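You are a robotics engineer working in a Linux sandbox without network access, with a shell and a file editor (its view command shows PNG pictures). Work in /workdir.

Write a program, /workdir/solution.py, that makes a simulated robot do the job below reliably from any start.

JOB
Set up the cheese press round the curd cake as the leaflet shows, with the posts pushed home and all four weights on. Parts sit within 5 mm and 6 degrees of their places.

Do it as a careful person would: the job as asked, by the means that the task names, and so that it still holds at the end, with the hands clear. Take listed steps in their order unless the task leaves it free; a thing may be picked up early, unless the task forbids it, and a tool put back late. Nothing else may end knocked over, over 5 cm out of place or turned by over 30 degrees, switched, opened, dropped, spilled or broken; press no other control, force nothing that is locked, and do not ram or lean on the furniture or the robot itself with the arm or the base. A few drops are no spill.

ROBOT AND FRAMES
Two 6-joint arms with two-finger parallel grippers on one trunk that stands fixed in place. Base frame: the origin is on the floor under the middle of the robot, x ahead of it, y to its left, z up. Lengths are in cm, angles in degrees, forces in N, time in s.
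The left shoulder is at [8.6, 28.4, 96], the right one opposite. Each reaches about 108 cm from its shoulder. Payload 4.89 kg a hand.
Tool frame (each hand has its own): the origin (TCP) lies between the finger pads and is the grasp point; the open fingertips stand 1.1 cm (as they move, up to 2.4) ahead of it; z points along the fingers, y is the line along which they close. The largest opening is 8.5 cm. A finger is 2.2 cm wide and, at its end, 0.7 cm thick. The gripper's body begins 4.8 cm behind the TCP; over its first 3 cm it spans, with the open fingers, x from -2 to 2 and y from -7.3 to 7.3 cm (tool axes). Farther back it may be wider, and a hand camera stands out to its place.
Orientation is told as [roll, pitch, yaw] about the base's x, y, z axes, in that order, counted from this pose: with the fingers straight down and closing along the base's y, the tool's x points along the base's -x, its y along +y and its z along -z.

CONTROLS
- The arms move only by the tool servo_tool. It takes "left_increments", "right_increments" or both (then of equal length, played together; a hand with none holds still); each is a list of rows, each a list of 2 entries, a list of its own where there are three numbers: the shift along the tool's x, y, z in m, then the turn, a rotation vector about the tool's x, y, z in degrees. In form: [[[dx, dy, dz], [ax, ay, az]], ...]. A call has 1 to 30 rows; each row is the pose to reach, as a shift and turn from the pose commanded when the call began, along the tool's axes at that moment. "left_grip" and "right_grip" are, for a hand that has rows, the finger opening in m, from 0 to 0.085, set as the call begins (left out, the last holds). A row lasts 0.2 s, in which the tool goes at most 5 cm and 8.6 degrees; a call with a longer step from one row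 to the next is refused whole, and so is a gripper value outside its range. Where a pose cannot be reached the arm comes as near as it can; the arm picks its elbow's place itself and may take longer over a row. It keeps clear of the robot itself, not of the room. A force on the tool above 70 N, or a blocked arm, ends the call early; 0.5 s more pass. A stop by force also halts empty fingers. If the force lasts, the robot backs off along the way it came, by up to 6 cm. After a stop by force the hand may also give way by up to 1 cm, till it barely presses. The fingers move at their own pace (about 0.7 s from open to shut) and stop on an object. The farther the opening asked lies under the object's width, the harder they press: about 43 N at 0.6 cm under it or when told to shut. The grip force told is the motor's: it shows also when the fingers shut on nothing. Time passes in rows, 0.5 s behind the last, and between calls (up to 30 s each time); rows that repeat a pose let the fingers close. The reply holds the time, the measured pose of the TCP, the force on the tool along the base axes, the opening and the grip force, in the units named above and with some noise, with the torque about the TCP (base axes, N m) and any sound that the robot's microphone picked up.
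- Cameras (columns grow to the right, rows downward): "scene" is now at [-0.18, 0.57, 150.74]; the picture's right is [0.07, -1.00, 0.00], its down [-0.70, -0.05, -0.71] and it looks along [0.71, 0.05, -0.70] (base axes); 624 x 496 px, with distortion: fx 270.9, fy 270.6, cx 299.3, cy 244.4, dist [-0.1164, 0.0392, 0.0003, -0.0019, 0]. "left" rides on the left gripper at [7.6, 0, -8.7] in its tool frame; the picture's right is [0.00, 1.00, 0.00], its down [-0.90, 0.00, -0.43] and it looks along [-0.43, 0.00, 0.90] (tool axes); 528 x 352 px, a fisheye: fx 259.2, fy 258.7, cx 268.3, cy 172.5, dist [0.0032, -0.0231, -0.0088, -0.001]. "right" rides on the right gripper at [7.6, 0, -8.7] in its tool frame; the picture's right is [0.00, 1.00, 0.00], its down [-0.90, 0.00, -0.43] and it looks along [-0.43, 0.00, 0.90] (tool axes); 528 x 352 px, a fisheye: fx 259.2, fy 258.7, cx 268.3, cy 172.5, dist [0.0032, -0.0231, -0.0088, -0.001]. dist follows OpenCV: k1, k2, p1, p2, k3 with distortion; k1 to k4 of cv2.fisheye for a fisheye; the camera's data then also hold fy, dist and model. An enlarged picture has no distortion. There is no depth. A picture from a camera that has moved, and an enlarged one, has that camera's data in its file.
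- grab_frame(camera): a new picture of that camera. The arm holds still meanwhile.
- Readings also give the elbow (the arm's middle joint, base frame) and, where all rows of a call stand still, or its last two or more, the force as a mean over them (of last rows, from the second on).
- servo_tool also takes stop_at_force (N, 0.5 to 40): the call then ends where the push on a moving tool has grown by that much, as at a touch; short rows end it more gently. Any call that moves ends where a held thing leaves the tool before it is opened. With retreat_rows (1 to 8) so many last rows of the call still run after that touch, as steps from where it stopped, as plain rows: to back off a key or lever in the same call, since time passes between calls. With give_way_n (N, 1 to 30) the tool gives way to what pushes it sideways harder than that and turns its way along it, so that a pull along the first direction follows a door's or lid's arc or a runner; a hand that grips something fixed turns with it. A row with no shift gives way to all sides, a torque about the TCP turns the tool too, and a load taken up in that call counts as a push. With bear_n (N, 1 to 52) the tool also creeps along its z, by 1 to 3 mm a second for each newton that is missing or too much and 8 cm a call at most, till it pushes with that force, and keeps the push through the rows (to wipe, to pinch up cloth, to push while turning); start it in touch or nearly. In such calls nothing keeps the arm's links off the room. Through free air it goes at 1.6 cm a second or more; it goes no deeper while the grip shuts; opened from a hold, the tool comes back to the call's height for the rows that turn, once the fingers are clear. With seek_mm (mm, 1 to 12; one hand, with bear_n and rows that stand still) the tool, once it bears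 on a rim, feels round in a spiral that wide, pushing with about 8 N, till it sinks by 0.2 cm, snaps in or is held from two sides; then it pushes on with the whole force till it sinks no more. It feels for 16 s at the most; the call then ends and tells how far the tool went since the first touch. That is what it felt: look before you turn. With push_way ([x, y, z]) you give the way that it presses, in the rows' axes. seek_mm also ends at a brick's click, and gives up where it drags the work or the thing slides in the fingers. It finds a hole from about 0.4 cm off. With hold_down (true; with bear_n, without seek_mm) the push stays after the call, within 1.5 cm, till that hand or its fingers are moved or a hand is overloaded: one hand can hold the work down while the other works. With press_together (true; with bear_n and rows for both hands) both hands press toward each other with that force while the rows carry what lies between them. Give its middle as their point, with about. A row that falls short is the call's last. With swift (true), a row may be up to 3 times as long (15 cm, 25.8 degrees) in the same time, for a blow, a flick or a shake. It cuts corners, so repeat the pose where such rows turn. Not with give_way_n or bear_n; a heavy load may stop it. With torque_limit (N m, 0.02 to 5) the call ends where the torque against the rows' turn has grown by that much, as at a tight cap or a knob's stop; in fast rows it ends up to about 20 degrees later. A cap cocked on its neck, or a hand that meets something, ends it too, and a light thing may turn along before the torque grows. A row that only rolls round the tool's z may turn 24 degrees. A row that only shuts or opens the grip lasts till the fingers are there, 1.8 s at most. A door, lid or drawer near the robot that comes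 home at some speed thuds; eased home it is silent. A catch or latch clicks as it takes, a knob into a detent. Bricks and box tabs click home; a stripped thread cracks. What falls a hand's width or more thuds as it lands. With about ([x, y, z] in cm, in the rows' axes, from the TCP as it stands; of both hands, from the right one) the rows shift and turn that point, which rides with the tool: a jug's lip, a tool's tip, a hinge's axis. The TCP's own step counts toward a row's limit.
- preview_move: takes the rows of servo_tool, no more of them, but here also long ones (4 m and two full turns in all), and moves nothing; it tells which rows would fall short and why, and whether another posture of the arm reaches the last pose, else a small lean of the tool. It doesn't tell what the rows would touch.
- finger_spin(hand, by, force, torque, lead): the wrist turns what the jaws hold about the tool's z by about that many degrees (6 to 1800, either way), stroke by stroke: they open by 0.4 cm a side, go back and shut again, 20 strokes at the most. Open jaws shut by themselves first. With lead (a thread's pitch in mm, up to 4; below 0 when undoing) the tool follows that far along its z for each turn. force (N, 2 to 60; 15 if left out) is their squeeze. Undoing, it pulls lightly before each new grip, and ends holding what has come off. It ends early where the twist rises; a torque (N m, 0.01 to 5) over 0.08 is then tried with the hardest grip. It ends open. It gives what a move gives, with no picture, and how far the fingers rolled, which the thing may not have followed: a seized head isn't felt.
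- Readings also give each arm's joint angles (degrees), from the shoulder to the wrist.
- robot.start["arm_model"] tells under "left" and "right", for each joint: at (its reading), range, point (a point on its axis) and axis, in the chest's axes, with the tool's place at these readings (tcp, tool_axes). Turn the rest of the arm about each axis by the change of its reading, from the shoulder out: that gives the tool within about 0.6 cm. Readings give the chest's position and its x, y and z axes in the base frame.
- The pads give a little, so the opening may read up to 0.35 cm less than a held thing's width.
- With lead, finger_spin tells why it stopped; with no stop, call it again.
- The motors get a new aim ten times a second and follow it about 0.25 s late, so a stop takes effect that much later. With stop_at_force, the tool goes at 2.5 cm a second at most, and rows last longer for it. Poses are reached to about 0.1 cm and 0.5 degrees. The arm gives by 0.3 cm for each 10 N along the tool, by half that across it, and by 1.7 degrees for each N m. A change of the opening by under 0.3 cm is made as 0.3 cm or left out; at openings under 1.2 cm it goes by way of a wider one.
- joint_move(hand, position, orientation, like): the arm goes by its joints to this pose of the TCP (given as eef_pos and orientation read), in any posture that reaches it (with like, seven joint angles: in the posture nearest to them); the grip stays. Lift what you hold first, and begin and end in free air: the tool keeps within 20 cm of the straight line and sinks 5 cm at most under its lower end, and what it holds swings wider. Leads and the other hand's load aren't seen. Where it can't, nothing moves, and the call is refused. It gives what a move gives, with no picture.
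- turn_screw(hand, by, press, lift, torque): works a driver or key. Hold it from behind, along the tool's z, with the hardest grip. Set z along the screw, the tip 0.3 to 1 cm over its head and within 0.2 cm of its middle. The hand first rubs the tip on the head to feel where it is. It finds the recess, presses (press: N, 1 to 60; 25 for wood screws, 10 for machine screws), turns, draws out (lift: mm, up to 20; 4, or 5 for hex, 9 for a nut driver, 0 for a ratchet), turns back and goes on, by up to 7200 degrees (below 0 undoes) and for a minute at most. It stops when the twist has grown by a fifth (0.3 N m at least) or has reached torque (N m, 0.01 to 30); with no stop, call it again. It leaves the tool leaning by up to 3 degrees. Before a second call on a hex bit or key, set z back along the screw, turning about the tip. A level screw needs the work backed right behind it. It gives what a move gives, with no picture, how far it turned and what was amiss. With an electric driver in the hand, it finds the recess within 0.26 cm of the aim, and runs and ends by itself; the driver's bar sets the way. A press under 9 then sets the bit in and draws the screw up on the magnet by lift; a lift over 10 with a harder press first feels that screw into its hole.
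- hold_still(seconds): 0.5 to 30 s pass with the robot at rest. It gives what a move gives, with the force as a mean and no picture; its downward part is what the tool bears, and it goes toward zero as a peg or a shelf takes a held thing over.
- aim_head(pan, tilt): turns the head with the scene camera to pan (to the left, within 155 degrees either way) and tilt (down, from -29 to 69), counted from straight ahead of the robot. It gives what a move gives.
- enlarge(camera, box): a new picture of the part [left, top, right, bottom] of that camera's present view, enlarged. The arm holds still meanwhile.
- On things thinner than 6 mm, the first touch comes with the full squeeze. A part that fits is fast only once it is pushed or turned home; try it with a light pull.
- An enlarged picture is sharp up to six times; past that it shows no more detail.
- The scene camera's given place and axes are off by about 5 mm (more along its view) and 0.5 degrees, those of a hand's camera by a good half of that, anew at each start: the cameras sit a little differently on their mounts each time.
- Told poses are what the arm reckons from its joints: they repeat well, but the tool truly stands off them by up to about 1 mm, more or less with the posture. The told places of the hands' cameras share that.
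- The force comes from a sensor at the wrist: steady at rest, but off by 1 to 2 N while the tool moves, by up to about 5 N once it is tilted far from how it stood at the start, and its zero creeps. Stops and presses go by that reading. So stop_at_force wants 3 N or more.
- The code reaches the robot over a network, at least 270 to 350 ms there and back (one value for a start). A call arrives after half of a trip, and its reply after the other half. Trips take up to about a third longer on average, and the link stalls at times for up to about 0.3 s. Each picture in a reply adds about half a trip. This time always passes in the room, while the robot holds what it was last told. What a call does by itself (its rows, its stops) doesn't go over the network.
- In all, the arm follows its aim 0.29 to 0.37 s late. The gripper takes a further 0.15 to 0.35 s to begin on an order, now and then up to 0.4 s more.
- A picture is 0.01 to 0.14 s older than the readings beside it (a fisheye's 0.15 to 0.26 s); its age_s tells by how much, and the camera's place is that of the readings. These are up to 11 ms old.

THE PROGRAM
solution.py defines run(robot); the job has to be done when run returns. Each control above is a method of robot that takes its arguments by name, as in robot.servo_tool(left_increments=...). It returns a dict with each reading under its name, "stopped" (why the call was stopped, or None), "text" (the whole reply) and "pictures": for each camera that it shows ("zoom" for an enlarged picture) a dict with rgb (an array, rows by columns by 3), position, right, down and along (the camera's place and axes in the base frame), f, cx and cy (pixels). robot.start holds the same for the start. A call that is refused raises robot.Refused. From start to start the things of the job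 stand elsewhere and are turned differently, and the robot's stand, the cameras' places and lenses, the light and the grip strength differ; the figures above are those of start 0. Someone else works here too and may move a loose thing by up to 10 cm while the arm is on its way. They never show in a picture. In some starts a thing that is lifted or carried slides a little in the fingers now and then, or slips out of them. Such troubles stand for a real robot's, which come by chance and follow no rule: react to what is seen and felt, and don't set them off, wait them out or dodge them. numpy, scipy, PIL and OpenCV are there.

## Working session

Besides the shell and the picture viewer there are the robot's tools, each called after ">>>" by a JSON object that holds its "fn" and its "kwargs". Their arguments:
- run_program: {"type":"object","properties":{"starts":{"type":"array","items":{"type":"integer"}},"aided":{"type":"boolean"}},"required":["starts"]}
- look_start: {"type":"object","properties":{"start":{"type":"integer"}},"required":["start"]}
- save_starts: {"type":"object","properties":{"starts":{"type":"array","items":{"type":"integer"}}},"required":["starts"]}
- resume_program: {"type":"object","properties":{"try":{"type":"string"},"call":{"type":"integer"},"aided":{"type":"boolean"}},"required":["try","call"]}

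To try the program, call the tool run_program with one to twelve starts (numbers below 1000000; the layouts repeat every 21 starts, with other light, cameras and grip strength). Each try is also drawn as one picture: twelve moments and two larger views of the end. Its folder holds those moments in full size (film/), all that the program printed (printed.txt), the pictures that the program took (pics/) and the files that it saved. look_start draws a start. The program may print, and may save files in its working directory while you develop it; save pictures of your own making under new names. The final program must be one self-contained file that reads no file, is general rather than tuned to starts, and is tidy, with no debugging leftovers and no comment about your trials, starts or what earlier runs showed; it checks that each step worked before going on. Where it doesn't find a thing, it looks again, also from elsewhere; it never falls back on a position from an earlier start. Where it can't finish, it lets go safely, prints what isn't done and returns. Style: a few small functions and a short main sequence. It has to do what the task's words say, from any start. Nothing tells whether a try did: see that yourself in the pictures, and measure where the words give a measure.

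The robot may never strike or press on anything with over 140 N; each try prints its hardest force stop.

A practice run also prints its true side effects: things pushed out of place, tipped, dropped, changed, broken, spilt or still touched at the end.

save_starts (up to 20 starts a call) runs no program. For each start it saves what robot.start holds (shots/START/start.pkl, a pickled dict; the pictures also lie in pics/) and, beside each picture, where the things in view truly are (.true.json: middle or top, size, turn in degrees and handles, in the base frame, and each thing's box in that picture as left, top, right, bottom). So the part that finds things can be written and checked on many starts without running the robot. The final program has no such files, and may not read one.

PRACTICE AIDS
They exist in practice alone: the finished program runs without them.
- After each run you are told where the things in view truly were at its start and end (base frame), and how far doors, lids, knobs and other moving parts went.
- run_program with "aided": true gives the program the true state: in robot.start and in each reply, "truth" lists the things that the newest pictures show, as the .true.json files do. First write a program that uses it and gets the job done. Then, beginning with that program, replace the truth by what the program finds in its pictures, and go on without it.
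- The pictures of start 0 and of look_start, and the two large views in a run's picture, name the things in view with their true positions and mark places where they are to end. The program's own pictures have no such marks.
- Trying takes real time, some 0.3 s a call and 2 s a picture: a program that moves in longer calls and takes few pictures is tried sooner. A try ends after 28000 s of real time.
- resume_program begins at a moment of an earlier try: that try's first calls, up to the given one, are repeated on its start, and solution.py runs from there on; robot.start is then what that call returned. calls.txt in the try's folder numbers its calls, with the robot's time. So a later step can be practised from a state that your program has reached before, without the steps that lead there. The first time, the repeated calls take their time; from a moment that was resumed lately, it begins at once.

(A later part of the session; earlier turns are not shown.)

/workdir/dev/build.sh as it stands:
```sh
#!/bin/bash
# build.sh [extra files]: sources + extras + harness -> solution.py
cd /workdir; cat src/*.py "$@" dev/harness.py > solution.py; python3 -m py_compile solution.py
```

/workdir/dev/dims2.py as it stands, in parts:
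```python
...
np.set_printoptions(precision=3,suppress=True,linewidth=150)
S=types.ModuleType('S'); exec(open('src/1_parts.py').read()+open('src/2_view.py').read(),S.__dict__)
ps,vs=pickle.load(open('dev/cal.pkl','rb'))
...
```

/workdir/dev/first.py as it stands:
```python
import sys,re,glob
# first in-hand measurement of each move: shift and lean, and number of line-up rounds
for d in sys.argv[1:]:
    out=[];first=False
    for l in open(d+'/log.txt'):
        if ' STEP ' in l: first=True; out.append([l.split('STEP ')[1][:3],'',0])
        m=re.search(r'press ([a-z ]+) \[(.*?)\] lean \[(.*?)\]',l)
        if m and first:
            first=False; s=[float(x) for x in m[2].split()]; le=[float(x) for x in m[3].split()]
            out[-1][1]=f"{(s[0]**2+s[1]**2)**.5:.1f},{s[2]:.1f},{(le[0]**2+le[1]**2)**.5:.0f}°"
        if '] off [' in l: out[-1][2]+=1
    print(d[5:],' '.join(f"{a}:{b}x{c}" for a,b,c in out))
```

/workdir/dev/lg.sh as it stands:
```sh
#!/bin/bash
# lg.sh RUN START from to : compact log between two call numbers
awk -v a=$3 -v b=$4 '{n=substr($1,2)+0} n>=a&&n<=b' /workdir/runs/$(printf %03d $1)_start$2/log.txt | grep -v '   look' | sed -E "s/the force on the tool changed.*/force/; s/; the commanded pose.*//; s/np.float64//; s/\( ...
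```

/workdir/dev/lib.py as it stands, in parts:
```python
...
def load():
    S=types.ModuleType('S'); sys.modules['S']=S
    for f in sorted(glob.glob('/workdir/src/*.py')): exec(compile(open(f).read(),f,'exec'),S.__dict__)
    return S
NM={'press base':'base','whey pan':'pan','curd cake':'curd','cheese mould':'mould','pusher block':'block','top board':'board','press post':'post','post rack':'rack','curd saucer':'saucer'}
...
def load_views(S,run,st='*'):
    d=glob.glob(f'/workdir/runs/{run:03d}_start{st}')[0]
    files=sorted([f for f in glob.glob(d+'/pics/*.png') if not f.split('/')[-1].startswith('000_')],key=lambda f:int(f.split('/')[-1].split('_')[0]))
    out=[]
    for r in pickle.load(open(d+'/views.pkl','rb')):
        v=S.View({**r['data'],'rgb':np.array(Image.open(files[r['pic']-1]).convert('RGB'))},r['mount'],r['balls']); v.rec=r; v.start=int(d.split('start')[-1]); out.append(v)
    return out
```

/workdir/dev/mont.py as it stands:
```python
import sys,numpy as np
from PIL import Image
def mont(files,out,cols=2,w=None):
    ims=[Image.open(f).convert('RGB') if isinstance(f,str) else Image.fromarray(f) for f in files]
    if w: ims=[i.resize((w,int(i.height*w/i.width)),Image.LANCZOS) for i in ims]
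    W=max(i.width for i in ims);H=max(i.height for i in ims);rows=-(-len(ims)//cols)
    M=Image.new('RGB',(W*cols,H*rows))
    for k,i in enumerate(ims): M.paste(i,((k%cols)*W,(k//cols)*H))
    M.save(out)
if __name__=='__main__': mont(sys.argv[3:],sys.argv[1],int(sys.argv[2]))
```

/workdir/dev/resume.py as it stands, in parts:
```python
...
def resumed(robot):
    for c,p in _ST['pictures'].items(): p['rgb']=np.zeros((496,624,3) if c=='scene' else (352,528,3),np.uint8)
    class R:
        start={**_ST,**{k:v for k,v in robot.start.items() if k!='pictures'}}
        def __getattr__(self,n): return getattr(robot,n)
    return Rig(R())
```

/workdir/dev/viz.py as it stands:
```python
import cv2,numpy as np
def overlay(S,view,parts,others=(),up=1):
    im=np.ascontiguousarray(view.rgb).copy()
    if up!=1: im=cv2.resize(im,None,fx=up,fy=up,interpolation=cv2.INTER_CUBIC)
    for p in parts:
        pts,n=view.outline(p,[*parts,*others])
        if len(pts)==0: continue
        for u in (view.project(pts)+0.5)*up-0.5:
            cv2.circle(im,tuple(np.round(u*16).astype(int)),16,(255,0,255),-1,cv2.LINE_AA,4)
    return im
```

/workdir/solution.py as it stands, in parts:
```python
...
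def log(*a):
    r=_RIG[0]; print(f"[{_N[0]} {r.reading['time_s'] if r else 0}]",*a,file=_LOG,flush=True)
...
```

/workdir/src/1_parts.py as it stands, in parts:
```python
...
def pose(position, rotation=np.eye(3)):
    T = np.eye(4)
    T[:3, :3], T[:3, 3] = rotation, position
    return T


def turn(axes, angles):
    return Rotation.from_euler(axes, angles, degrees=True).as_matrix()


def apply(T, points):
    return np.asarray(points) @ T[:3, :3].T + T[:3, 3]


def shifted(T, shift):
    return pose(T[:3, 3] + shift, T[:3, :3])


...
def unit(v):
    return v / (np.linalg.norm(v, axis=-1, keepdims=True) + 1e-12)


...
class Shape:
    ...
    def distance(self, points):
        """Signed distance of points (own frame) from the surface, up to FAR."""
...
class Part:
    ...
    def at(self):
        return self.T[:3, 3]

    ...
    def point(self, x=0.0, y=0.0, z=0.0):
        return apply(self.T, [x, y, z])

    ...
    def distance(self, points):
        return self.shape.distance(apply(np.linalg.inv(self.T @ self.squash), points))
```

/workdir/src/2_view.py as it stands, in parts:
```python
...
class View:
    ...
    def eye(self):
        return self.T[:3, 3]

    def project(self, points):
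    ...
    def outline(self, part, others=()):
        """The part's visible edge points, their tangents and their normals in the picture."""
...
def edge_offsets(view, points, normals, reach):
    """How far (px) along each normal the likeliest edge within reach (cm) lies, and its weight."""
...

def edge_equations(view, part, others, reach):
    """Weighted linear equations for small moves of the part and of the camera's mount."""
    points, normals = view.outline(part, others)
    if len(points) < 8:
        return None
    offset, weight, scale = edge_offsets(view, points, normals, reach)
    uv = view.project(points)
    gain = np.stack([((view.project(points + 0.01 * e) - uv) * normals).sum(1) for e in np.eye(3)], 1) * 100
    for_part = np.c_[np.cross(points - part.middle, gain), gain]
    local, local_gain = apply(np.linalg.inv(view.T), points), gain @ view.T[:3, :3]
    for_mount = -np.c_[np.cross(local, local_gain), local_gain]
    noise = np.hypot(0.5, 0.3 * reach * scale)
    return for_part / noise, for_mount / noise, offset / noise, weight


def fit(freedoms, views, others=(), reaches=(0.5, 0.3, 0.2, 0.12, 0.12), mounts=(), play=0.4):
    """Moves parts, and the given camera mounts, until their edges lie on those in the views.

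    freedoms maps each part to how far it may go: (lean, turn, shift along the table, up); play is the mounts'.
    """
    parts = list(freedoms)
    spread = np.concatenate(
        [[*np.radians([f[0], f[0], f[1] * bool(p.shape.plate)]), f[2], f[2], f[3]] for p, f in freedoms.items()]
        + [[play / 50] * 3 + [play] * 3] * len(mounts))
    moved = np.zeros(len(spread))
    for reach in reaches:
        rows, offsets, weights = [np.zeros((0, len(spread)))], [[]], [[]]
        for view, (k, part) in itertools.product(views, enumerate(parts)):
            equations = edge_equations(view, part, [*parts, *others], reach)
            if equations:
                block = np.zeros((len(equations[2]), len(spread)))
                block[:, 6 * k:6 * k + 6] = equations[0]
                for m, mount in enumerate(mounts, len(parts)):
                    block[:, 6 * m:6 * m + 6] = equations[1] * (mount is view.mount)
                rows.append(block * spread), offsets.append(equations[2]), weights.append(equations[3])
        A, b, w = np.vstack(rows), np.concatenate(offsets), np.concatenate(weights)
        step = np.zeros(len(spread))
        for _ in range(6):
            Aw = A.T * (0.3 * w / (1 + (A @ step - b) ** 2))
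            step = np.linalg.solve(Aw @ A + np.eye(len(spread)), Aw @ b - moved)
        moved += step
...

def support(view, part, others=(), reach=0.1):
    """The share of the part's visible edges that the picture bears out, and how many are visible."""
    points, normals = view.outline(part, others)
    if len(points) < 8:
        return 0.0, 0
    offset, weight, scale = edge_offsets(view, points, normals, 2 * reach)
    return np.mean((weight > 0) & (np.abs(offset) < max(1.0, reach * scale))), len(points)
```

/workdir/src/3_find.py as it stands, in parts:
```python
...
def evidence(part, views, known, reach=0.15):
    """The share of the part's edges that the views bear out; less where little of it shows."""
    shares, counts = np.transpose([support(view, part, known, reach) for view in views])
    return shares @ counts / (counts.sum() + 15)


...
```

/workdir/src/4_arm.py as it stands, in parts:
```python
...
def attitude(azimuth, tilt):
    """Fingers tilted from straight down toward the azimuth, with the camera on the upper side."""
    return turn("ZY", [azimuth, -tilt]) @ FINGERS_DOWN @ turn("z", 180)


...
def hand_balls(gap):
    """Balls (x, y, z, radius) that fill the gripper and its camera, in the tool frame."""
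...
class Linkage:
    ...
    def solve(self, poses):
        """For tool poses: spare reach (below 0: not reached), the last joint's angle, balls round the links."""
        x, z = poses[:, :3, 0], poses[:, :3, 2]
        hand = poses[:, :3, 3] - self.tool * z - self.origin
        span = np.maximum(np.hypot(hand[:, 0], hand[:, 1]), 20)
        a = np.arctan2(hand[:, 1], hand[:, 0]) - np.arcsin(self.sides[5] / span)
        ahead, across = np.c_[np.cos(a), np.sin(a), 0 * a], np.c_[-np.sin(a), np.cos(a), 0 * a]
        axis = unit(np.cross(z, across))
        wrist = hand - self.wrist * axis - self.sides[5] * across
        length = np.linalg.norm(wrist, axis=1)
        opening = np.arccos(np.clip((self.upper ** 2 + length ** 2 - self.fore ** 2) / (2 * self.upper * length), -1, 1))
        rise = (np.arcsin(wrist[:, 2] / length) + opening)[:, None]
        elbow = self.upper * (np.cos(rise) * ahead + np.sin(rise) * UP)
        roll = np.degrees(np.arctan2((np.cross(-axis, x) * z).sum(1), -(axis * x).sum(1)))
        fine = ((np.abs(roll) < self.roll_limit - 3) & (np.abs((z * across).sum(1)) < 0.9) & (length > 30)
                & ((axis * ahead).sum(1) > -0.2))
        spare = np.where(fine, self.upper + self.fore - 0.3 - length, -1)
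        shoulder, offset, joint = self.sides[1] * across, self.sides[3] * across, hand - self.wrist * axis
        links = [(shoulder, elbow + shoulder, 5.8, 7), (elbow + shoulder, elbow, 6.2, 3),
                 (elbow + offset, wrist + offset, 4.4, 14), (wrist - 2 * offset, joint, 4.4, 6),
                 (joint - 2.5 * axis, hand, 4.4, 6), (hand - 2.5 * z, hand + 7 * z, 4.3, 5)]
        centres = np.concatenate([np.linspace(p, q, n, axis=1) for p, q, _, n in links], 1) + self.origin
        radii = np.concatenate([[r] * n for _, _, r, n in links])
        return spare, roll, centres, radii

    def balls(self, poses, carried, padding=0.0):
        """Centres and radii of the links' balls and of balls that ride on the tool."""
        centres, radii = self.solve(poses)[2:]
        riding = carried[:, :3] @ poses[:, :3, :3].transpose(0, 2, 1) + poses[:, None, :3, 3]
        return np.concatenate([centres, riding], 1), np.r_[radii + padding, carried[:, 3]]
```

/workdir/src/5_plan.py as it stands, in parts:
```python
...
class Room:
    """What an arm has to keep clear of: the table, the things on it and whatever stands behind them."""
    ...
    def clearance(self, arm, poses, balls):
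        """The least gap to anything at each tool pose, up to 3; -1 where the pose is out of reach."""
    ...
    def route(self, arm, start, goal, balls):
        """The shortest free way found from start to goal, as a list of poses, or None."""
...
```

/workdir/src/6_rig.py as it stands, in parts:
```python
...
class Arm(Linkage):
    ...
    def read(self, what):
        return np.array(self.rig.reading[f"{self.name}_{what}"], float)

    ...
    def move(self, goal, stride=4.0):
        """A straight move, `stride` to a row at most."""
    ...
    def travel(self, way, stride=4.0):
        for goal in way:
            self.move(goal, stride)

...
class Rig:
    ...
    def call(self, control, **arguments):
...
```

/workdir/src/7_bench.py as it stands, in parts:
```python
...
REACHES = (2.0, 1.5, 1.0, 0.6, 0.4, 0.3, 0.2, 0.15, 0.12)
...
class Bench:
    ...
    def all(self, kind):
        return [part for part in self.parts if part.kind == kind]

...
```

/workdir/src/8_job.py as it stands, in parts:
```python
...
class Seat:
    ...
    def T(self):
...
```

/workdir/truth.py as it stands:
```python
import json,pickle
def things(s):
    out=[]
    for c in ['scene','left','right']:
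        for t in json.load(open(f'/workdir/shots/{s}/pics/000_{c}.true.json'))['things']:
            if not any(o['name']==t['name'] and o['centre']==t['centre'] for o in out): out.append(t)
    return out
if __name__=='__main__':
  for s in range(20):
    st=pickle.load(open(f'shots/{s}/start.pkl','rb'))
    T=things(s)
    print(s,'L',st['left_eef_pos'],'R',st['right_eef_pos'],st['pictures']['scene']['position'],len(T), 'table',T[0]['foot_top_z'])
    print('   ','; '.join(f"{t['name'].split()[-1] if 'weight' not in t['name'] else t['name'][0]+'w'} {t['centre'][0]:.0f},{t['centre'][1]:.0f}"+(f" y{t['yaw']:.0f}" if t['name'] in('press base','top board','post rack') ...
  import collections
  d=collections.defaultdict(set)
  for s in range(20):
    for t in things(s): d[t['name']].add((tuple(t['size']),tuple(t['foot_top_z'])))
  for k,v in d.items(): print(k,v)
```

```bash
cd /workdir; sed -i 's/(elbow + offset, wrist + offset, 4.4, 14)/(elbow + offset, wrist + offset, 6.3, 14)/' src/4_arm.py; cat > dev/e5.py <<'E'
def run(robot):
    rig=resumed(robot); arm=rig.arms[0]; rng=np.random.default_rng(1)
    def truth(): return [t for c in ('right',) for t in rig.call('grab_frame',camera=c)['truth']]
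    def posts(): return sorted((t['centre'] for t in truth() if 'press post' in t['name']),key=lambda c:c[1])
    P=[Part('post',pose([*xy,74.8])) for xy in [(79,42.1),(74.1,45.6),(82.5,47),(77.6,50.5)]]
    O=[Part(k,pose([x,y,74],turn('z',a))) for k,x,y,a in [('base',85.9,7.6,-1),('curd',96.9,38,0),('mould',104.2,57.2,0),('block',72.1,18.4,0),('rack',78.3,46.3,-125),('board',91,-18.4,0)]]
    room=Room(74,104,P+O); hb=hand_balls(arm.gap); n=len(hb)
    G={'w1stem':range(25,29),'w1cap':[30],'w2stem':range(32,35),'w2cap':[36],'w3':range(38,41),'gbase':range(41+n-13,41+n-4),'back':range(41+n-4,41+n-2),'cam':range(41+n-2,41+n)}
    def gaps(T):
        c,r=arm.balls(T,hb); return np.min([p.distance(c)-r for p in P],0),c
    for name,idx in G.items():
      for rep in range(2):
        for attempt in range(30):
            N=4000; T=np.array([pose(p,attitude(a,t)@turn('z',s)) for p,a,t,s in zip(rng.uniform([55,15,78],[103,70,105],(N,3)),rng.uniform(0,360,N),rng.uniform(10,100,N),rng.uniform(-180,180,N))])
            sp,roll=arm.solve(T)[:2]; T=T[(sp>2)&(np.abs(roll-arm.roll())<120)]; g,c=gaps(T); k=g.argmin(1)
            found=None
            for i in np.where(np.isin(k,list(idx))&(np.abs(g.min(1)+.5)<.7))[0]:
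                if c[i,k[i],2]>96.5: continue
                far=np.linalg.norm(c[i]-c[i,k[i]],axis=1)>5.5
                p=min(P,key=lambda p:p.distance(c[i,k[i]])); d=unit((c[i,k[i]]-p.at)*[1,1,0]); A=shifted(T[i],5*d)
                if g[i][far].min()<1.5 or Room(74,104,O).clearance(arm,np.array([T[i],A]),hb).min()<1.5 or room.clearance(arm,A[None],hb)[0]<2.5: continue
                way=room.route(arm,arm.T,A,np.c_[hb[:,:3],hb[:,3]+.7])
                if way: found=A,d,way; break
            if found: break
        else: print(name,'none'); continue
        A,d,way=found; arm.travel(way); p0=posts()
        for s in np.arange(.5,7,.4):
            arm.move(shifted(A,-s*d),1); p=posts()
            if len(p)==len(p0) and np.abs(np.subtract(p,p0)).max()>.15: break
        g,c=gaps(arm.T[None]); k=g[0].argmin(); print(name,len(p0),round(s,1),'gap',round(g[0,k],2),'ball',k,'z',round(c[0,k,2],1),np.subtract(p,p0).round(1).ravel()[np.abs(np.subtract(p,p0)).argmax()] if len(p)==len(p0) else '', np.argsort(g[0])[:4])
        arm.move(A,2); p=posts()
        for q in P:
            near=[x for x in p if np.linalg.norm(q.at[:2]-x[:2])<2.5]
            if near: q.T[:2,3]=near[0][:2]
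E
dev/build.sh dev/resume.py dev/e5.py
```

```text
(no output)
```

>>> {"fn": "resume_program", "kwargs": {"try": "016_start0", "call": 104, "aided": true}}

```text
start 0: the program ran to its end; ended at 786 s after 446 calls; force stops 0; side effects: none; picture: runs/026_start0/film.png
truly, at the start (base frame, cm): press base middle [85.9, 7.6, 76.0], turned -91.0 degrees; whey pan middle [71.5, 29.2, 75.0], turned 86.0 degrees; curd cake middle [96.9, 38.0, 76.5], turned -106.0 degrees; cheese mould middle [104.2, 57.2, 77.7], turned 101.0 degrees; follower middle [66.3, 10.0, 75.8], turned 15.0 degrees; pusher block middle [72.1, 18.4, 76.5], turned 69.0 degrees; top board middle [91.0, -18.4, 80.1], turned -86.0 degrees; large weight middle [68.7, -14.9, 75.4], turned -170.0 degrees; large weight middle [80.0, -33.8, 75.4], turned 74.0 degrees; small weight middle [74.0, -0.1, 75.0], turned -96.0 degrees; small weight middle [65.4, -2.4, 75.0], turned 80.0 degrees; press post middle [77.6, 50.5, 84.4], turned -125.0 degrees; press post middle [82.5, 47.0, 84.4], turned -125.0 degrees; press post middle [74.1, 45.6, 84.4], turned -125.0 degrees; press post middle [79.0, 42.1, 84.4], turned -125.0 degrees
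truly, at the end (base frame, cm): press base middle [85.9, 7.6, 76.0], turned -91.0 degrees; whey pan middle [85.9, 7.7, 78.2], turned 66.0 degrees; curd cake middle [96.9, 38.0, 76.5], turned -106.0 degrees; cheese mould middle [104.2, 57.2, 77.7], turned 101.0 degrees; follower middle [66.3, 10.0, 75.8], turned 15.0 degrees; pusher block middle [72.1, 18.4, 76.5], turned 69.0 degrees; top board middle [91.0, -18.4, 80.1], turned -86.0 degrees; large weight middle [68.7, -14.9, 75.4], turned -170.0 degrees; large weight middle [80.0, -33.8, 75.4], turned 74.0 degrees; small weight middle [74.0, -0.1, 75.0], turned -96.0 degrees; small weight middle [65.4, -2.4, 75.0], turned 80.0 degrees; press post middle [77.6, 50.5, 84.4], turned -124.0 degrees; press post middle [82.5, 47.0, 84.4], turned -125.0 degrees; press post middle [74.1, 45.5, 84.4], turned -125.0 degrees; press post middle [79.1, 42.1, 84.4], turned -124.0 degrees; curd saucer middle [86.0, 27.0, 74.3], turned -90.0 degrees
w1stem none
w1stem none
w1cap 4 5.7 gap -0.98 ball 30 z 90.0 0.2 [30 29 31 32]
w1cap 4 6.1 gap -1.15 ball 30 z 94.3 -0.2 [30 29 31 32]
w2stem 4 6.1 gap -1.0 ball 32 z 93.6 -0.2 [32 31 29 30]
w2stem 4 6.1 gap -0.97 ball 34 z 95.4 0.2 [34 33 35 38]
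w2cap 4 5.3 gap -0.92 ball 36 z 96.4 0.2 [36 35 37 38]
w2cap 4 6.1 gap -0.95 ball 36 z 93.2 -0.2 [36 35 37 34]
w3 4 5.7 gap -1.17 ball 38 z 90.4 -0.4 [38 35 39 37]
w3 4 4.9 gap -0.7 ball 39 z 84.9 -0.2 [39 40 38 35]
gbase 4 5.3 gap -0.63 ball 99 z 96.2 0.2 [ 99  40  94 101]
gbase 4 6.1 gap -0.67 ball 94 z 94.6 0.2 [ 94 100 101  99]
back 4 4.9 gap -0.9 ball 100 z 90.8 0.2 [100 101  96  95]
back 4 5.3 gap -1.18 ball 101 z 94.1 0.2 [101 100  95  99]
cam 4 4.5 gap -0.15 ball 102 z 88.5 0.3 [102  23  22  21]
cam 4 4.9 gap -0.73 ball 102 z 93.1 -0.3 [102 103   0  22]
```

```bash
cd /workdir; python3 dev/first.py runs/015* runs/016*; grep -h "TROUBLE" runs/015*/log.txt runs/016*/log.txt | sed 's/\[[^]]*\]//' | cut -c1-100 | sort | uniq -c
```

```text
015_start2 pan:0.2,0.2,2°x2 cur:0.2,-0.2,1°x4 mou:0.2,0.0,1°x2 fol:0.0,-0.0,0°x2 blo:0.1,0.1,0°x2 pos:0.2,-0.0,1°x2 pos:0.3,-0.1,0°x3 pos:0.2,-0.1,0°x4 pos:0.4,-0.1,0°x3 boa:0.1,0.0,0°x2 lar:x0 lar:0.2,0.0,1°x2 lar:0.1,0.1,1°x2 sma:0.1,0.0,1°x4 sma:0.1,0.1,1°x2
015_start3 pan:0.1,0.2,3°x2 cur:0.1,-0.3,1°x3 mou:0.0,0.1,1°x2 fol:0.0,-0.0,0°x2 blo:0.1,0.0,0°x4 pos:0.1,-0.0,1°x3 pos:0.1,-0.0,0°x4 pos:0.1,-0.1,0°x2 pos:0.1,0.0,0°x3 boa:0.0,-0.0,0°x2 lar:0.1,0.1,1°x2 lar:0.1,0.0,2°x2 sma:0.1,0.0,1°x2 sma:x0 sma:x0 sma:0.2,0.1,2°x3
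015_start5 pan:0.3,0.1,0°x2 cur:0.1,-0.2,1°x4 mou:0.1,0.1,1°x2 fol:0.1,0.0,1°x2 blo:0.2,0.2,1°x3 pos:0.1,-0.0,1°x2 pos:0.1,-0.0,1°x2 pos:0.2,-0.1,0°x2 pos:0.1,-0.0,0°x4 boa:0.2,-0.1,1°x2 boa:0.1,0.0,0°x2 lar:x0 lar:0.2,0.1,1°x2 lar:0.1,0.1,1°x2 sma:0.1,0.1,1°x2 sma:0.1,0.0,3°x13 sma:0.1,0.2,1°x2
015_start6 pan:0.3,0.2,2°x2 cur:0.2,-0.1,1°x4 cur:0.3,-0.1,1°x2 mou:0.1,0.1,0°x3 fol:0.1,-0.0,1°x2 blo:0.1,0.1,1°x2 pos:0.1,-0.1,0°x2 pos:0.1,-0.0,0°x2 pos:0.1,-0.1,0°x2 pos:0.1,-0.1,0°x4 boa:0.0,0.0,0°x4 lar:0.1,0.1,1°x2 lar:0.1,0.1,1°x2 sma:0.1,0.0,1°x4 sma:0.2,-0.0,5°x5
016_start0 pan:x0 pan:0.2,0.2,2°x2 cur:0.1,-0.1,0°x2 cur:0.6,0.3,11°x2 mou:0.0,-0.5,2°x2 fol:x0 fol:0.0,-0.0,0°x2 blo:0.1,0.1,0°x3 pos:0.1,-0.1,0°x4 pos:0.1,0.0,1°x2 pos:0.1,-0.0,0°x2 pos:0.1,-0.1,0°x2 boa:0.1,0.0,1°x2 lar:0.0,0.0,0°x2 lar:0.0,0.1,0°x2 sma:0.1,0.1,0°x2 sma:0.0,-0.0,0°x2
016_start10 pan:0.1,0.3,3°x2 cur:0.1,-0.0,0°x2 mou:0.0,0.1,1°x3 fol:0.0,0.0,0°x2 blo:0.1,0.1,0°x3 pos:0.0,-0.1,0°x4 pos:0.1,-0.0,1°x4 pos:0.0,-0.1,0°x4 pos:0.1,-0.0,0°x4 boa:x0 boa:0.1,0.1,0°x2 lar:0.1,-0.1,0°x3 lar:0.1,0.1,0°x2 sma:0.0,0.1,0°x2 sma:0.1,0.1,0°x2
016_start14 pan:0.2,0.2,1°x2 cur:0.1,-0.1,0°x2 mou:0.2,-0.0,1°x2 fol:0.1,0.0,0°x2 blo:0.1,0.0,0°x3 pos:0.1,0.0,0°x4 pos:0.1,0.0,0°x2 pos:0.1,0.1,0°x4 pos:0.1,-0.0,0°x2 boa:0.1,-0.0,1°x2 lar:0.1,0.1,0°x2 lar:0.1,0.1,0°x2 sma:0.0,0.1,0°x2 sma:0.1,0.1,0°x2
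016_start15 pan:0.2,0.3,3°x2 cur:0.1,-0.1,0°x2 mou:0.1,0.1,1°x2 fol:0.0,-0.0,0°x2 blo:0.1,0.2,0°x2 pos:0.1,0.0,0°x2 pos:0.1,0.0,0°x2 pos:0.0,0.0,1°x3 pos:0.1,-0.0,0°x2 boa:0.1,0.1,0°x3 lar:0.0,0.1,0°x2 lar:0.1,0.0,0°x3 sma:0.0,0.1,0°x3 sma:0.1,0.1,0°x3
016_start17 pan:0.1,0.2,2°x2 cur:0.1,-0.1,0°x2 mou:0.1,0.1,0°x2 fol:0.1,0.1,0°x2 blo:x0 blo:x0 blo:x0 blo:x0 blo:x0 blo:x0
016_start19 pan:0.3,0.2,1°x2 cur:x0 cur:0.3,-0.1,0°x2 mou:0.0,0.1,1°x3 fol:0.0,0.0,0°x2 blo:0.1,0.1,0°x2 pos:0.0,0.0,0°x2 pos:0.2,0.1,1°x7 pos:0.1,0.2,0°x4 pos:0.1,-0.0,0°x2 pos:0.1,0.0,1°x4 boa:0.0,0.0,0°x2 lar:0.0,0.1,0°x2 lar:0.1,0.1,0°x2 sma:0.1,0.1,0°x2 sma:0.1,0.1,0°x3
016_start4 pan:x0 pan:0.2,0.3,1°x2 cur:0.1,-0.1,0°x3 mou:0.1,0.1,0°x2 fol:0.1,0.1,0°x2 blo:0.1,0.1,0°x2 pos:0.2,-0.1,0°x3 pos:0.1,-0.0,0°x3 pos:0.1,-0.0,0°x12 pos:0.0,-0.0,0°x2
016_start7 pan:0.2,0.0,1°x2 cur:0.3,-0.1,0°x2 mou:0.0,0.1,0°x4 fol:0.2,0.1,0°x3 blo:0.0,0.1,0°x2 pos:0.2,0.1,0°x8 pos:0.2,0.1,1°x2 pos:0.2,0.0,0°x2 pos:0.2,0.1,0°x4 pos:0.2,-0.0,0°x2 boa:0.0,0.1,0°x2 lar:0.1,0.1,0°x2 lar:0.0,0.1,0°x2 sma:0.0,0.1,0°x2 sma:0.1,0.1,0°x2
      6  TROUBLE no way was found to bring the post
      5  TROUBLE the block is not where it was seen
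      2  TROUBLE the curd does not sit in its place
      1  TROUBLE the curd has left the hand
      1  TROUBLE the follower has left the hand
      2  TROUBLE the large weight is not where it was seen
      1  TROUBLE the left arm did not get to its goal: stopped in row 7 (left hand): the held thing left the
      1  TROUBLE the left arm did not get to its goal: stopped in row 9 (left hand): the held thing left the
      2  TROUBLE the pan is not where it was seen
      2  TROUBLE the post does not go down into its place
      1  TROUBLE the post does not sit in its place
      1  TROUBLE the right arm did not get to its goal: stopped in row 6 (right hand): the held thing left t
      1  TROUBLE the right arm did not get to its goal: stopped in row 8 (right hand): the held thing left t
      1  TROUBLE the small weight does not go down into its place
```

```bash
cd /workdir; for s in 7 19; do n=$(grep "does not go down" runs/016_start$s/log.txt | head -1 | sed -E 's/\[([0-9]+) .*/\1/'); dev/lg.sh 16 $s $((n-72)) $n 150 | grep -E "STEP|press|lowered|TROUBLE" | head -12; done; grep -E "stock|found" runs/016_start10/log.txt | cut -c1-200 | sed -n 18,26p
```

```text
[213 498.2] press block [0. 0.02 0.12] lean [-0.03 -0.25] [(1.0, 98), (0.97, 100), (1.0, 42)] block ev91 err[0.07 0.03 0.04] guide [-0.01 -0.01 0. ] b
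[217 501.7] press block [ 0.02 -0.04 -0.02] lean [-0.1 0.23] [(1.0, 99), (0.98, 100), (1.0, 41)] block ev94 err[ 0.06 0.02 -0.02] guide [ 0.01 0. -0.0
[218 509.4] lowered [ 0.03 -0.02 0.02]
[223 514.1] press block [ 0. -0.03 -0.05] lean [-0.11 0.11] [(1.0, 116), (1.0, 102), (0.99, 148)] block ev95 err[ 0.02 -0.01 -0.04] guide [-0.09 0.11 
[234 538.1] STEP post left 39 
[253 580.6] press post [ 0.04 -0.23 0.07] lean [-0.02 0.21] [(1.0, 48), (0.95, 57), (0.98, 63)] post ev87 err[-0.01 0.06 -0.05] guide [0. 0. 0.] base 
[258 585.3] press post [-0.14 0.02 0.02] lean [0.4 0.05] [(1.0, 48), (0.94, 52), (0.99, 68)] post ev88 err[-0.11 0.09 0.06] guide [0. 0. 0.] base 0.97
[261 585.3] press post [-0.06 0.04 0.03] lean [ 0.49 -0.29] [(0.96, 48), (0.96, 52), (1.0, 71)] post ev87 err[-0.16 0.07 0.09] guide [0. 0. 0.] base 0
[265 590.6] press post [-0.05 -0.01 0.02] lean [ 0.06 -0.5 ] [(0.72, 107), (1.0, 51), (0.97, 74)] post ev80 err[-0.25 0.04 0.11] guide [0. 0. 0.] base
[267 596.5] lowered [0.02 0.01 2.22]
[271 597.9] press post [-0.01 0.03 -0.02] lean [0.15 0.08] [(0.82, 108), (0.98, 52), (1.0, 74)] post ev88 err[-0.23 -0.01 0.06] guide [0. 0. 0.] base 
[272 602.2] lowered [0.01 0.04 2.2 ]
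[276 668.6] press post [0.02 0.03 0.03] lean [-0.22 0.05] [(0.97, 90), (0.98, 94), (0.99, 80)] post ev94 err[-0.11 -0.03 0.03] guide [0. 0. 0.] base 0
[280 672.3] press post [ 0.06 0.02 -0.02] lean [0.08 0.1 ] [(0.97, 91), (0.98, 94), (0.99, 77)] post ev94 err[-0.01 -0.01 0.01] guide [0. 0. 0.] base 
[281 679.9] lowered [-0. -0.03 0.07]
[286 684.7] press post [ 0.01 -0.02 0.01] lean [-0.14 0.03] [(0.97, 93), (1.0, 84), (0.96, 80)] post ev90 err[-0.03 -0. 0.03] guide [0. 0. 0.] base 0.
[302 724.0] STEP post left 39 
[317 763.0] press post [-0.18 0.11 0.12] lean [ 0.38 -0.43] [(0.92, 48), (1.0, 39), (0.98, 63)] post ev87 err[-0.15 -0. 0.12] guide [0. 0. 0.] base 0.
[321 766.7] press post [-0. -0. -0.03] lean [-0.04 0.12] [(0.92, 48), (0.91, 35), (0.98, 63)] post ev87 err[-0.23 -0.04 0.03] guide [0. 0. 0.] base 0.
[322 771.5] lowered [ 0.05 -0.02 2.2 ]
[326 773.0] press post [ 0.02 -0.02 0. ] lean [-0.03 0.08] [(0.9, 48), (1.0, 35), (0.98, 63)] post ev88 err[-0.22 -0.04 0.07] guide [0. 0. 0.] base 0.
[327 777.8] lowered [ 0.08 -0.01 2.22]
[331 779.3] press post [-0.02 0.02 0.01] lean [0.03 0.04] [(0.9, 48), (0.97, 35), (0.98, 63)] post ev87 err[-0.22 -0.04 0.1 ] guide [0. 0. 0.] base 0.
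[332 784.1] lowered [0.03 0.03 2.2 ]
[11 12.9] found saucer [87.3  22.75 74.11]
[37 118.2] found leaflet None
[37 118.2] found post [85.84 40.59 74.79]
[37 118.2] found post [91.5  38.61 74.79]
[37 118.2] found post [83.86 34.92 74.79]
[37 118.2] found post [89.52 32.94 74.79]
[37 118.2] found curd [83.48 20.41 74.73]
[37 118.2] found saucer [86.63 22.13 74.01]
[71 225.6]    look 22 scene overview<take_stock 964
```

```bash
cd /workdir; cat dev/mtest.py; python3 - <<'E'
import sys; sys.path.insert(0,'dev')
from lib import *
S=load(); vs=load_views(S,16,19)
v=[v for v in vs if v.rec['n']==317][0]; print([t for t in v.rec['truth'] if 'post' in t['name'] or 'base' in t['name']])
E
```

```text
from lib import *
S=load(); S.log=lambda *a:None
def cases(run,st):
    vs=load_views(S,run,st); prev=None
    for i,v in enumerate(vs[:-2]):
        if v.rec['camera']=='left' and v.rec['tag'].startswith('measure<line_up') and vs[i-1].rec['tag'].startswith('close_look'):
            views=vs[i:i+3]; ps=[S.Part(k,T.copy()) for k,T in v.rec['parts']]
            tool,gap=v.rec['tools'][vs[i-1].rec['camera']]
            p=min(ps,key=lambda p:p.distance(tool[None,:3,3])[0])
            if p.kind=='curd':
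                g=(np.linalg.inv(p.T)@tool)[:3,1]; p.squash=S.pose([0,0,0],np.eye(3)-(1-gap/5.6)*np.outer(g,g))
            base=[q for q in ps if q.kind=='base'][0]
            gk={s[0]:s[3] for s in S.STEPS}[p.kind]
            guides=[q for q in ps if q.kind==gk and np.linalg.norm((q.at-base.at)[:2])<10]
            T=views[2].rec['truth'] or []
            def err(q,T=T):
                c=[q.point(z=(4.1 if q.kind=='base' else q.shape.height)/2)-t['centre'] for t in T if NM.get(t['name'],t['name'])==q.kind]
                return min(c,key=np.linalg.norm) if c else np.zeros(3)*np.nan
            yield views,ps,p,base,guides,tool,err
if __name__=='__main__':
  for st in sys.argv[2:]:
    for views,ps,p,base,guides,tool,err in cases(int(sys.argv[1]),st):
        if p.kind in('post','board','pan'): continue
        T0=p.T.copy(); G0=[g.T.copy() for g in guides]; M0=[v.mount.copy() for v in views]; out=[]
        for ln,re in ((0,S.REACHES[3:]),(4,S.REACHES[2:])):
            p.T=T0.copy()
            for g,T in zip(guides,G0): g.T=T.copy()
            for v,m in zip(views,M0): v.mount=m.copy()
            S.fit({p:(ln,3,.5,.5),**{g:(.3,.3,.1,.1) for g in guides},base:S.FIXED},views,ps,re,[v.mount for v in views],play=.12)
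            out.append(f"ev{S.evidence(p,views,ps,.1):.2f} e{np.linalg.norm((err(p)-err(base))[:2]):.2f} l{S.lean(p.T):.1f}")
        print(st,p.kind[:3],' | '.join(out))
[{'name': 'press base', 'centre': [93.4, -5.0, 76.0], 'size': [17.6, 14.4, 4.1], 'yaw': 9.0, 'tilt': 0, 'foot_top_z': [74.0, 78.1]}, {'name': 'press post', 'centre': [100.7, -9.1, 84.6], 'size': [1.4, 1.4, 19.2], 'yaw': -105.0, 'tilt': 0, 'foot_top_z': [75.0, 94.2]}, {'name': 'press post', 'centre': [84.9, 36.6, 84.4], 'size': [1.4, 1.4, 19.2], 'yaw': -89.0, 'tilt': 0, 'foot_top_z': [74.8, 94.0]}, {'name': 'press post', 'centre': [99.3, 1.1, 88.8], 'size': [1.4, 1.4, 19.2], 'yaw': -105.0, 'tilt': 0, 'foot_top_z': [79.2, 98.4]}, {'name': 'press post', 'centre': [85.0, 30.6, 84.4], 'size': [1.4, 1.4, 19.2], 'yaw': -89.0, 'tilt': 0, 'foot_top_z': [74.8, 94.0]}]
```

```bash
cd /workdir; python3 - <<'E'
import re
p='src/2_view.py'; s=open(p).read()
old=s[s.index('def edge_equations'):s.index('def support')]
new='''def edge_equations(view, part, others, reach):
    """Weighted linear equations for small moves of the part and of the camera's mount, and for its seeming girth."""
    points, normals = view.outline(part, others)
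    if len(points) < 8:
        return None
    offset, weight, scale = edge_offsets(view, points, normals, reach)
    uv = view.project(points)
    gain = np.stack([((view.project(points + 0.01 * e) - uv) * normals).sum(1) for e in np.eye(3)], 1) * 100
    for_part = np.c_[np.cross(points - part.middle, gain), gain]
    local, local_gain = apply(np.linalg.inv(view.T), points), gain @ view.T[:3, :3]
    for_mount = -np.c_[np.cross(local, local_gain), local_gain]
    outward = unit(apply(np.linalg.inv(part.T), points) * [1, 1, 0]) @ part.T[:3, :3].T
    noise = np.hypot(0.5, 0.3 * reach * scale)
    return for_part / noise, for_mount / noise, (gain * outward).sum(1) / noise, offset / noise, weight


GIRTH = [0.05]


def fit(freedoms, views, others=(), reaches=(0.5, 0.3, 0.2, 0.12, 0.12), mounts=(), play=0.4):
    """Moves parts, and the given camera mounts, until their edges lie on those in the views.

    freedoms maps each part to how far it may go: (lean, turn, shift along the table, up); play is the mounts'.
    """
    parts = list(freedoms)
    spread = np.concatenate(
        [[*np.radians([f[0], f[0], f[1] * bool(p.shape.plate)]), f[2], f[2], f[3]] for p, f in freedoms.items()]
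        + [[play / 50] * 3 + [play] * 3] * len(mounts))
    pairs = list(itertools.product(views, enumerate(parts)))
    moved = np.zeros(len(spread))
    for reach in reaches:
        rows, offsets, weights = [np.zeros((0, len(spread) + len(pairs)))], [[]], [[]]
        for n, (view, (k, part)) in enumerate(pairs):
            equations = edge_equations(view, part, [*parts, *others], reach)
            if equations:
                for_part, for_mount, for_girth, offset, weight = equations
                block = np.zeros((len(offset), len(spread)))
                block[:, 6 * k:6 * k + 6] = for_part
                for m, mount in enumerate(mounts, len(parts)):
                    block[:, 6 * m:6 * m + 6] = for_mount * (mount is view.mount)
                rows.append(np.c_[block * spread, GIRTH[0] * np.outer(for_girth, np.arange(len(pairs)) == n)])
                offsets.append(offset), weights.append(weight)
        A, b, w = np.vstack(rows), np.concatenate(offsets), np.concatenate(weights)
        step = np.zeros(A.shape[1])
        for _ in range(6):
            Aw = A.T * (0.3 * w / (1 + (A @ step - b) ** 2))
            step = np.linalg.solve(Aw @ A + np.eye(len(step)), Aw @ b - np.r_[moved, np.zeros(len(pairs))])
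        moved += step[:len(spread)]
        moves = (step[:len(spread)] * spread).reshape(-1, 6)
        for part, move in zip(parts, moves):
            middle = part.middle
            part.T = pose(middle + move[3:], Rotation.from_rotvec(move[:3]).as_matrix()) @ shifted(part.T, -middle)
        for mount, move in zip(mounts, moves[len(parts):]):
            mount += move


'''
open(p,'w').write(s.replace(old,new))
E
cat > dev/mtest2.py <<'E'
from lib import *
import collections
S=load(); S.log=lambda *a:None
def cases(run,st,rounds=2):
    vs=load_views(S,run,st); n=9
    for i,v in enumerate(vs[:-2]):
        if v.rec['camera']=='left' and v.rec['tag'].startswith('measure<line_up'):
            ps=[S.Part(k,T.copy()) for k,T in v.rec['parts']]
            if vs[i-1].rec['tag'].startswith('close_look'):
                hand=vs[i-1].rec['camera']; n=0; tool,gap=v.rec['tools'][hand]
                ip=int(np.argmin([p.distance(tool[None,:3,3])[0] for p in ps])); grasp=np.linalg.inv(ps[ip].T)@tool; kind=ps[ip].kind
            n+=1
            if n!=rounds or ip>=len(ps) or ps[ip].kind!=kind: continue
            tool,gap=v.rec['tools'][hand]; p=ps[ip]; p.T=tool@np.linalg.inv(grasp); views=vs[i:i+3]
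            if p.kind=='curd': g=grasp[:3,1]; p.squash=S.pose([0,0,0],np.eye(3)-(1-gap/5.6)*np.outer(g,g))
            base=[q for q in ps if q.kind=='base'][0]
            if np.linalg.norm((p.at-base.at)[:2])>10: continue
            gk={s[0]:s[3] for s in S.STEPS}[p.kind]
            guides=[q for q in ps if q.kind==gk and np.linalg.norm((q.at-base.at)[:2])<10]
            T=views[2].rec['truth'] or []
            def err(q,T=T):
                c=[q.point(z=(4.1 if q.kind=='base' else q.shape.height)/2)-t['centre'] for t in T if NM.get(t['name'],t['name'])==q.kind]
                return min(c,key=np.linalg.norm) if c else np.zeros(3)*np.nan
            yield views,ps,p,base,guides,tool,err
if __name__=='__main__':
  V=eval(sys.argv[2]); res=collections.defaultdict(list)
  for run,st in [(15,s) for s in (2,3,5,6)]+[(16,s) for s in (0,4,7,10,14,15,19)]:
    for views,ps,p,base,guides,tool,err in cases(run,st):
        if p.kind[:3] not in sys.argv[1]: continue
        T0=p.T.copy(); G0=[g.T.copy() for g in guides]; M0=[v.mount.copy() for v in views]
        for var in V:
            ln,xy,z,girth,play=var; S.GIRTH[0]=girth; p.T=T0.copy()
            for g,T in zip(guides,G0): g.T=T.copy()
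            for v,m in zip(views,M0): v.mount=m.copy()
            S.fit({p:(ln,3,xy,z),**{g:(.3,.3,.1,.1) for g in guides},base:S.FIXED},views,ps,S.REACHES[3:],[v.mount for v in views],play=play)
            e=err(p)-err(base); dl=p.T[:2,2]-T0[:2,2]; foot=e[:2]-dl*p.shape.height/2
            res[p.kind,var].append([np.linalg.norm(e[:2]),np.linalg.norm(foot),abs(e[2]),np.linalg.norm(dl)*57.3,S.evidence(p,views,ps,.1)])
  for (k,var),r in sorted(res.items()):
    r=np.array(r); r=r[np.isfinite(r).all(1)]; print(k,var,len(r),'mean',r.mean(0),'max',r.max(0)[:4],r[:,4].min().round(2))
E
time python3 dev/mtest2.py pos "[(0,0,0,0,.12),(3,.5,.5,0,.12),(3,.5,.5,.05,.12),(.5,.5,.5,0,.12),(.5,.5,.5,.05,.12),(.5,.15,.5,.05,.12),(.5,.5,.5,.2,.12),(.5,.5,.5,.05,.3)]"
```

```text
post (0, 0, 0, 0, 0.12) 46 mean [0.13 0.13 0.05 0.   0.85] max [0.32 0.32 0.14 0.  ] 0.7
post (0.5, 0.15, 0.5, 0.05, 0.12) 46 mean [0.08 0.09 0.1  0.2  0.89] max [0.23 0.24 0.38 0.58] 0.82
post (0.5, 0.5, 0.5, 0, 0.12) 46 mean [0.08 0.09 0.1  0.2  0.89] max [0.25 0.26 0.37 0.54] 0.82
post (0.5, 0.5, 0.5, 0.05, 0.12) 46 mean [0.08 0.09 0.1  0.2  0.88] max [0.24 0.26 0.38 0.58] 0.81
post (0.5, 0.5, 0.5, 0.05, 0.3) 46 mean [0.07 0.09 0.11 0.17 0.89] max [0.21 0.22 0.38 0.5 ] 0.83
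post (0.5, 0.5, 0.5, 0.2, 0.12) 46 mean [0.08 0.09 0.1  0.2  0.89] max [0.24 0.27 0.38 0.56] 0.82
post (3, 0.5, 0.5, 0, 0.12) 46 mean [0.08 0.11 0.09 0.33 0.89] max [0.24 0.37 0.37 0.82] 0.81
post (3, 0.5, 0.5, 0.05, 0.12) 46 mean [0.08 0.11 0.1  0.32 0.89] max [0.24 0.29 0.36 0.77] 0.83
real	4m0.263s
user	3m42.530s
sys	0m8.758s
```

```bash
cd /workdir; cp bak/src_015/2_view.py /tmp/2_old.py; python3 - <<'E'
p='src/2_view.py'; s=open(p).read(); o=open('runs/016_start4/solution.py').read()
s=s.replace(s[s.index('def edge_equations'):s.index('def support')],o[o.index('def edge_equations'):o.index('def support')])
open(p,'w').write(s)
import re,glob,collections
ok=collections.defaultdict(list); lost=[]
for d in sorted(glob.glob('runs/01[56]*')):
    L=open(d+'/log.txt').read().split('\n')
    for i,l in enumerate(L):
        m=re.search(r'close_look ([a-z ]+) \[.* ev(\d+)',l)
        if m: (lost.append((m[1],int(m[2]))) if 'not where' in L[i+1] else ok[m[1]].append(int(m[2])))
print(lost); print({k:sorted(v)[:6] for k,v in ok.items()})
st=collections.defaultdict(list)
for d in sorted(glob.glob('runs/01[56]*')):
    for l in open(d+'/log.txt'):
        if '] stock' in l:
            for k,v in re.findall(r"\('(\w+)', (\d+)\)",l): st[k].append(int(v))
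import numpy as np
for k,v in st.items(): print(k,np.histogram(v,[0,1,20,30,40,50,60,70,80,101])[0])
E
cat dev/plantest.py; grep -c "found leaflet None" runs/016*/log.txt
```

```text
[('large weight', 19), ('large weight', 13), ('pan', 11), ('block', 37), ('block', 43), ('block', 33), ('block', 34), ('block', 24), ('pan', 37)]
{'pan': [74, 84, 85, 86, 87, 87], 'curd': [61, 65, 68, 68, 70, 71], 'mould': [85, 86, 88, 88, 89, 91], 'follower': [63, 67, 68, 69, 70, 70], 'block': [87, 88, 88, 88, 88, 88], 'post': [59, 60, 60, 60, 62, 62], 'board': [85, 87, 88, 89, 89, 89], 'large weight': [77, 78, 80, 80, 81, 83], 'small weight': [82, 83, 86, 87, 87, 87]}
bas [  0   0   0   0   0   0   0   0 180]
boa [  0   0   0   1   0   0   0   0 179]
blo [  0   0   0   4   9   7  39   2 119]
sma [  0   1   0   0   0   0   0   0 359]
mou [  0   0   0   0   0   0   0   0 180]
lar [  0   2   0   0   0   0   0   0 358]
fol [ 0  2  7 13 17 24 52  5 60]
lea [  0   0   0   0   0   0  12 112  41]
rac [  0   0   0   0   0   0   0   0 180]
pos [  0   0   0   0   0   1   0   0 712]
cur [138   0   0   0   0   1   3  12  26]
sau [  0   0   0   0   0   0   0   0 180]
pan [  0   0   0   2   0   0   0   0 178]
from lib import *
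import time
S=load(); S.log=lambda *a:None
LEAF={0:(102,11),1:(106,1),2:(106.5,2),3:(102,1),4:(107,-3),5:(111,-8),6:(99.5,-22),7:(108,-10),8:(104,6),9:(105,-9),10:(107,-6),11:(107,-4),12:(102,2),13:(109,-6),14:(106,-11),15:(111,3),16:(109,-9),17:(108,4),18:(109,-2),19:(108,0)}
for s in map(int,sys.argv[1:]):
    st=start(s); parts=true_parts(S,things(s))
    R=S.turn('y',-58); parts.append(S.Part('leaflet',S.pose(np.array([*LEAF[s],74])+15.3*R[:,0],R)))
    rig=types.SimpleNamespace(arms=[S.Linkage(st['arm_model'][h],np.array(st['chest position'])) for h in('left','right')])
    b=S.Bench(rig); b.loose=parts; out=[]; t0=time.time()
    job=S.Job.__new__(S.Job); job.rig,job.bench=rig,b
    for step in S.STEPS:
        seat=S.Seat(b,*step)
        for k in range(3):
            try: p,arm,g,place=job.choose(seat)
            except S.Trouble: out.append(seat.kind.upper()+'!!!'); p=[p for p in b.loose if p.kind==seat.kind][0]; p.T=seat.T; break
            gap=b.room.without(p).clearance(arm,(p.T@g)[None],S.hand_balls(S.opening(p.kind)))[0]
            out.append(f"{p.kind[:2]}:{'LR'[rig.arms.index(arm)]}{180-S.lean(g):.0f}"+(f"/{gap:.1f}" if gap<1 else '')+('' if place is seat else f"RELAY{(place.T[:2,3]-p.at[:2]).round()}"))
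            p.T=place.T
            if place is seat: break
        b.loose.remove(p); b.seated.append(p)
    print(s,' '.join(out),round(time.time()-t0),flush=True)
runs/016_start0/log.txt:0
runs/016_start10/log.txt:32
runs/016_start14/log.txt:0
runs/016_start15/log.txt:1
runs/016_start17/log.txt:0
runs/016_start19/log.txt:0
runs/016_start4/log.txt:0
runs/016_start7/log.txt:0
```

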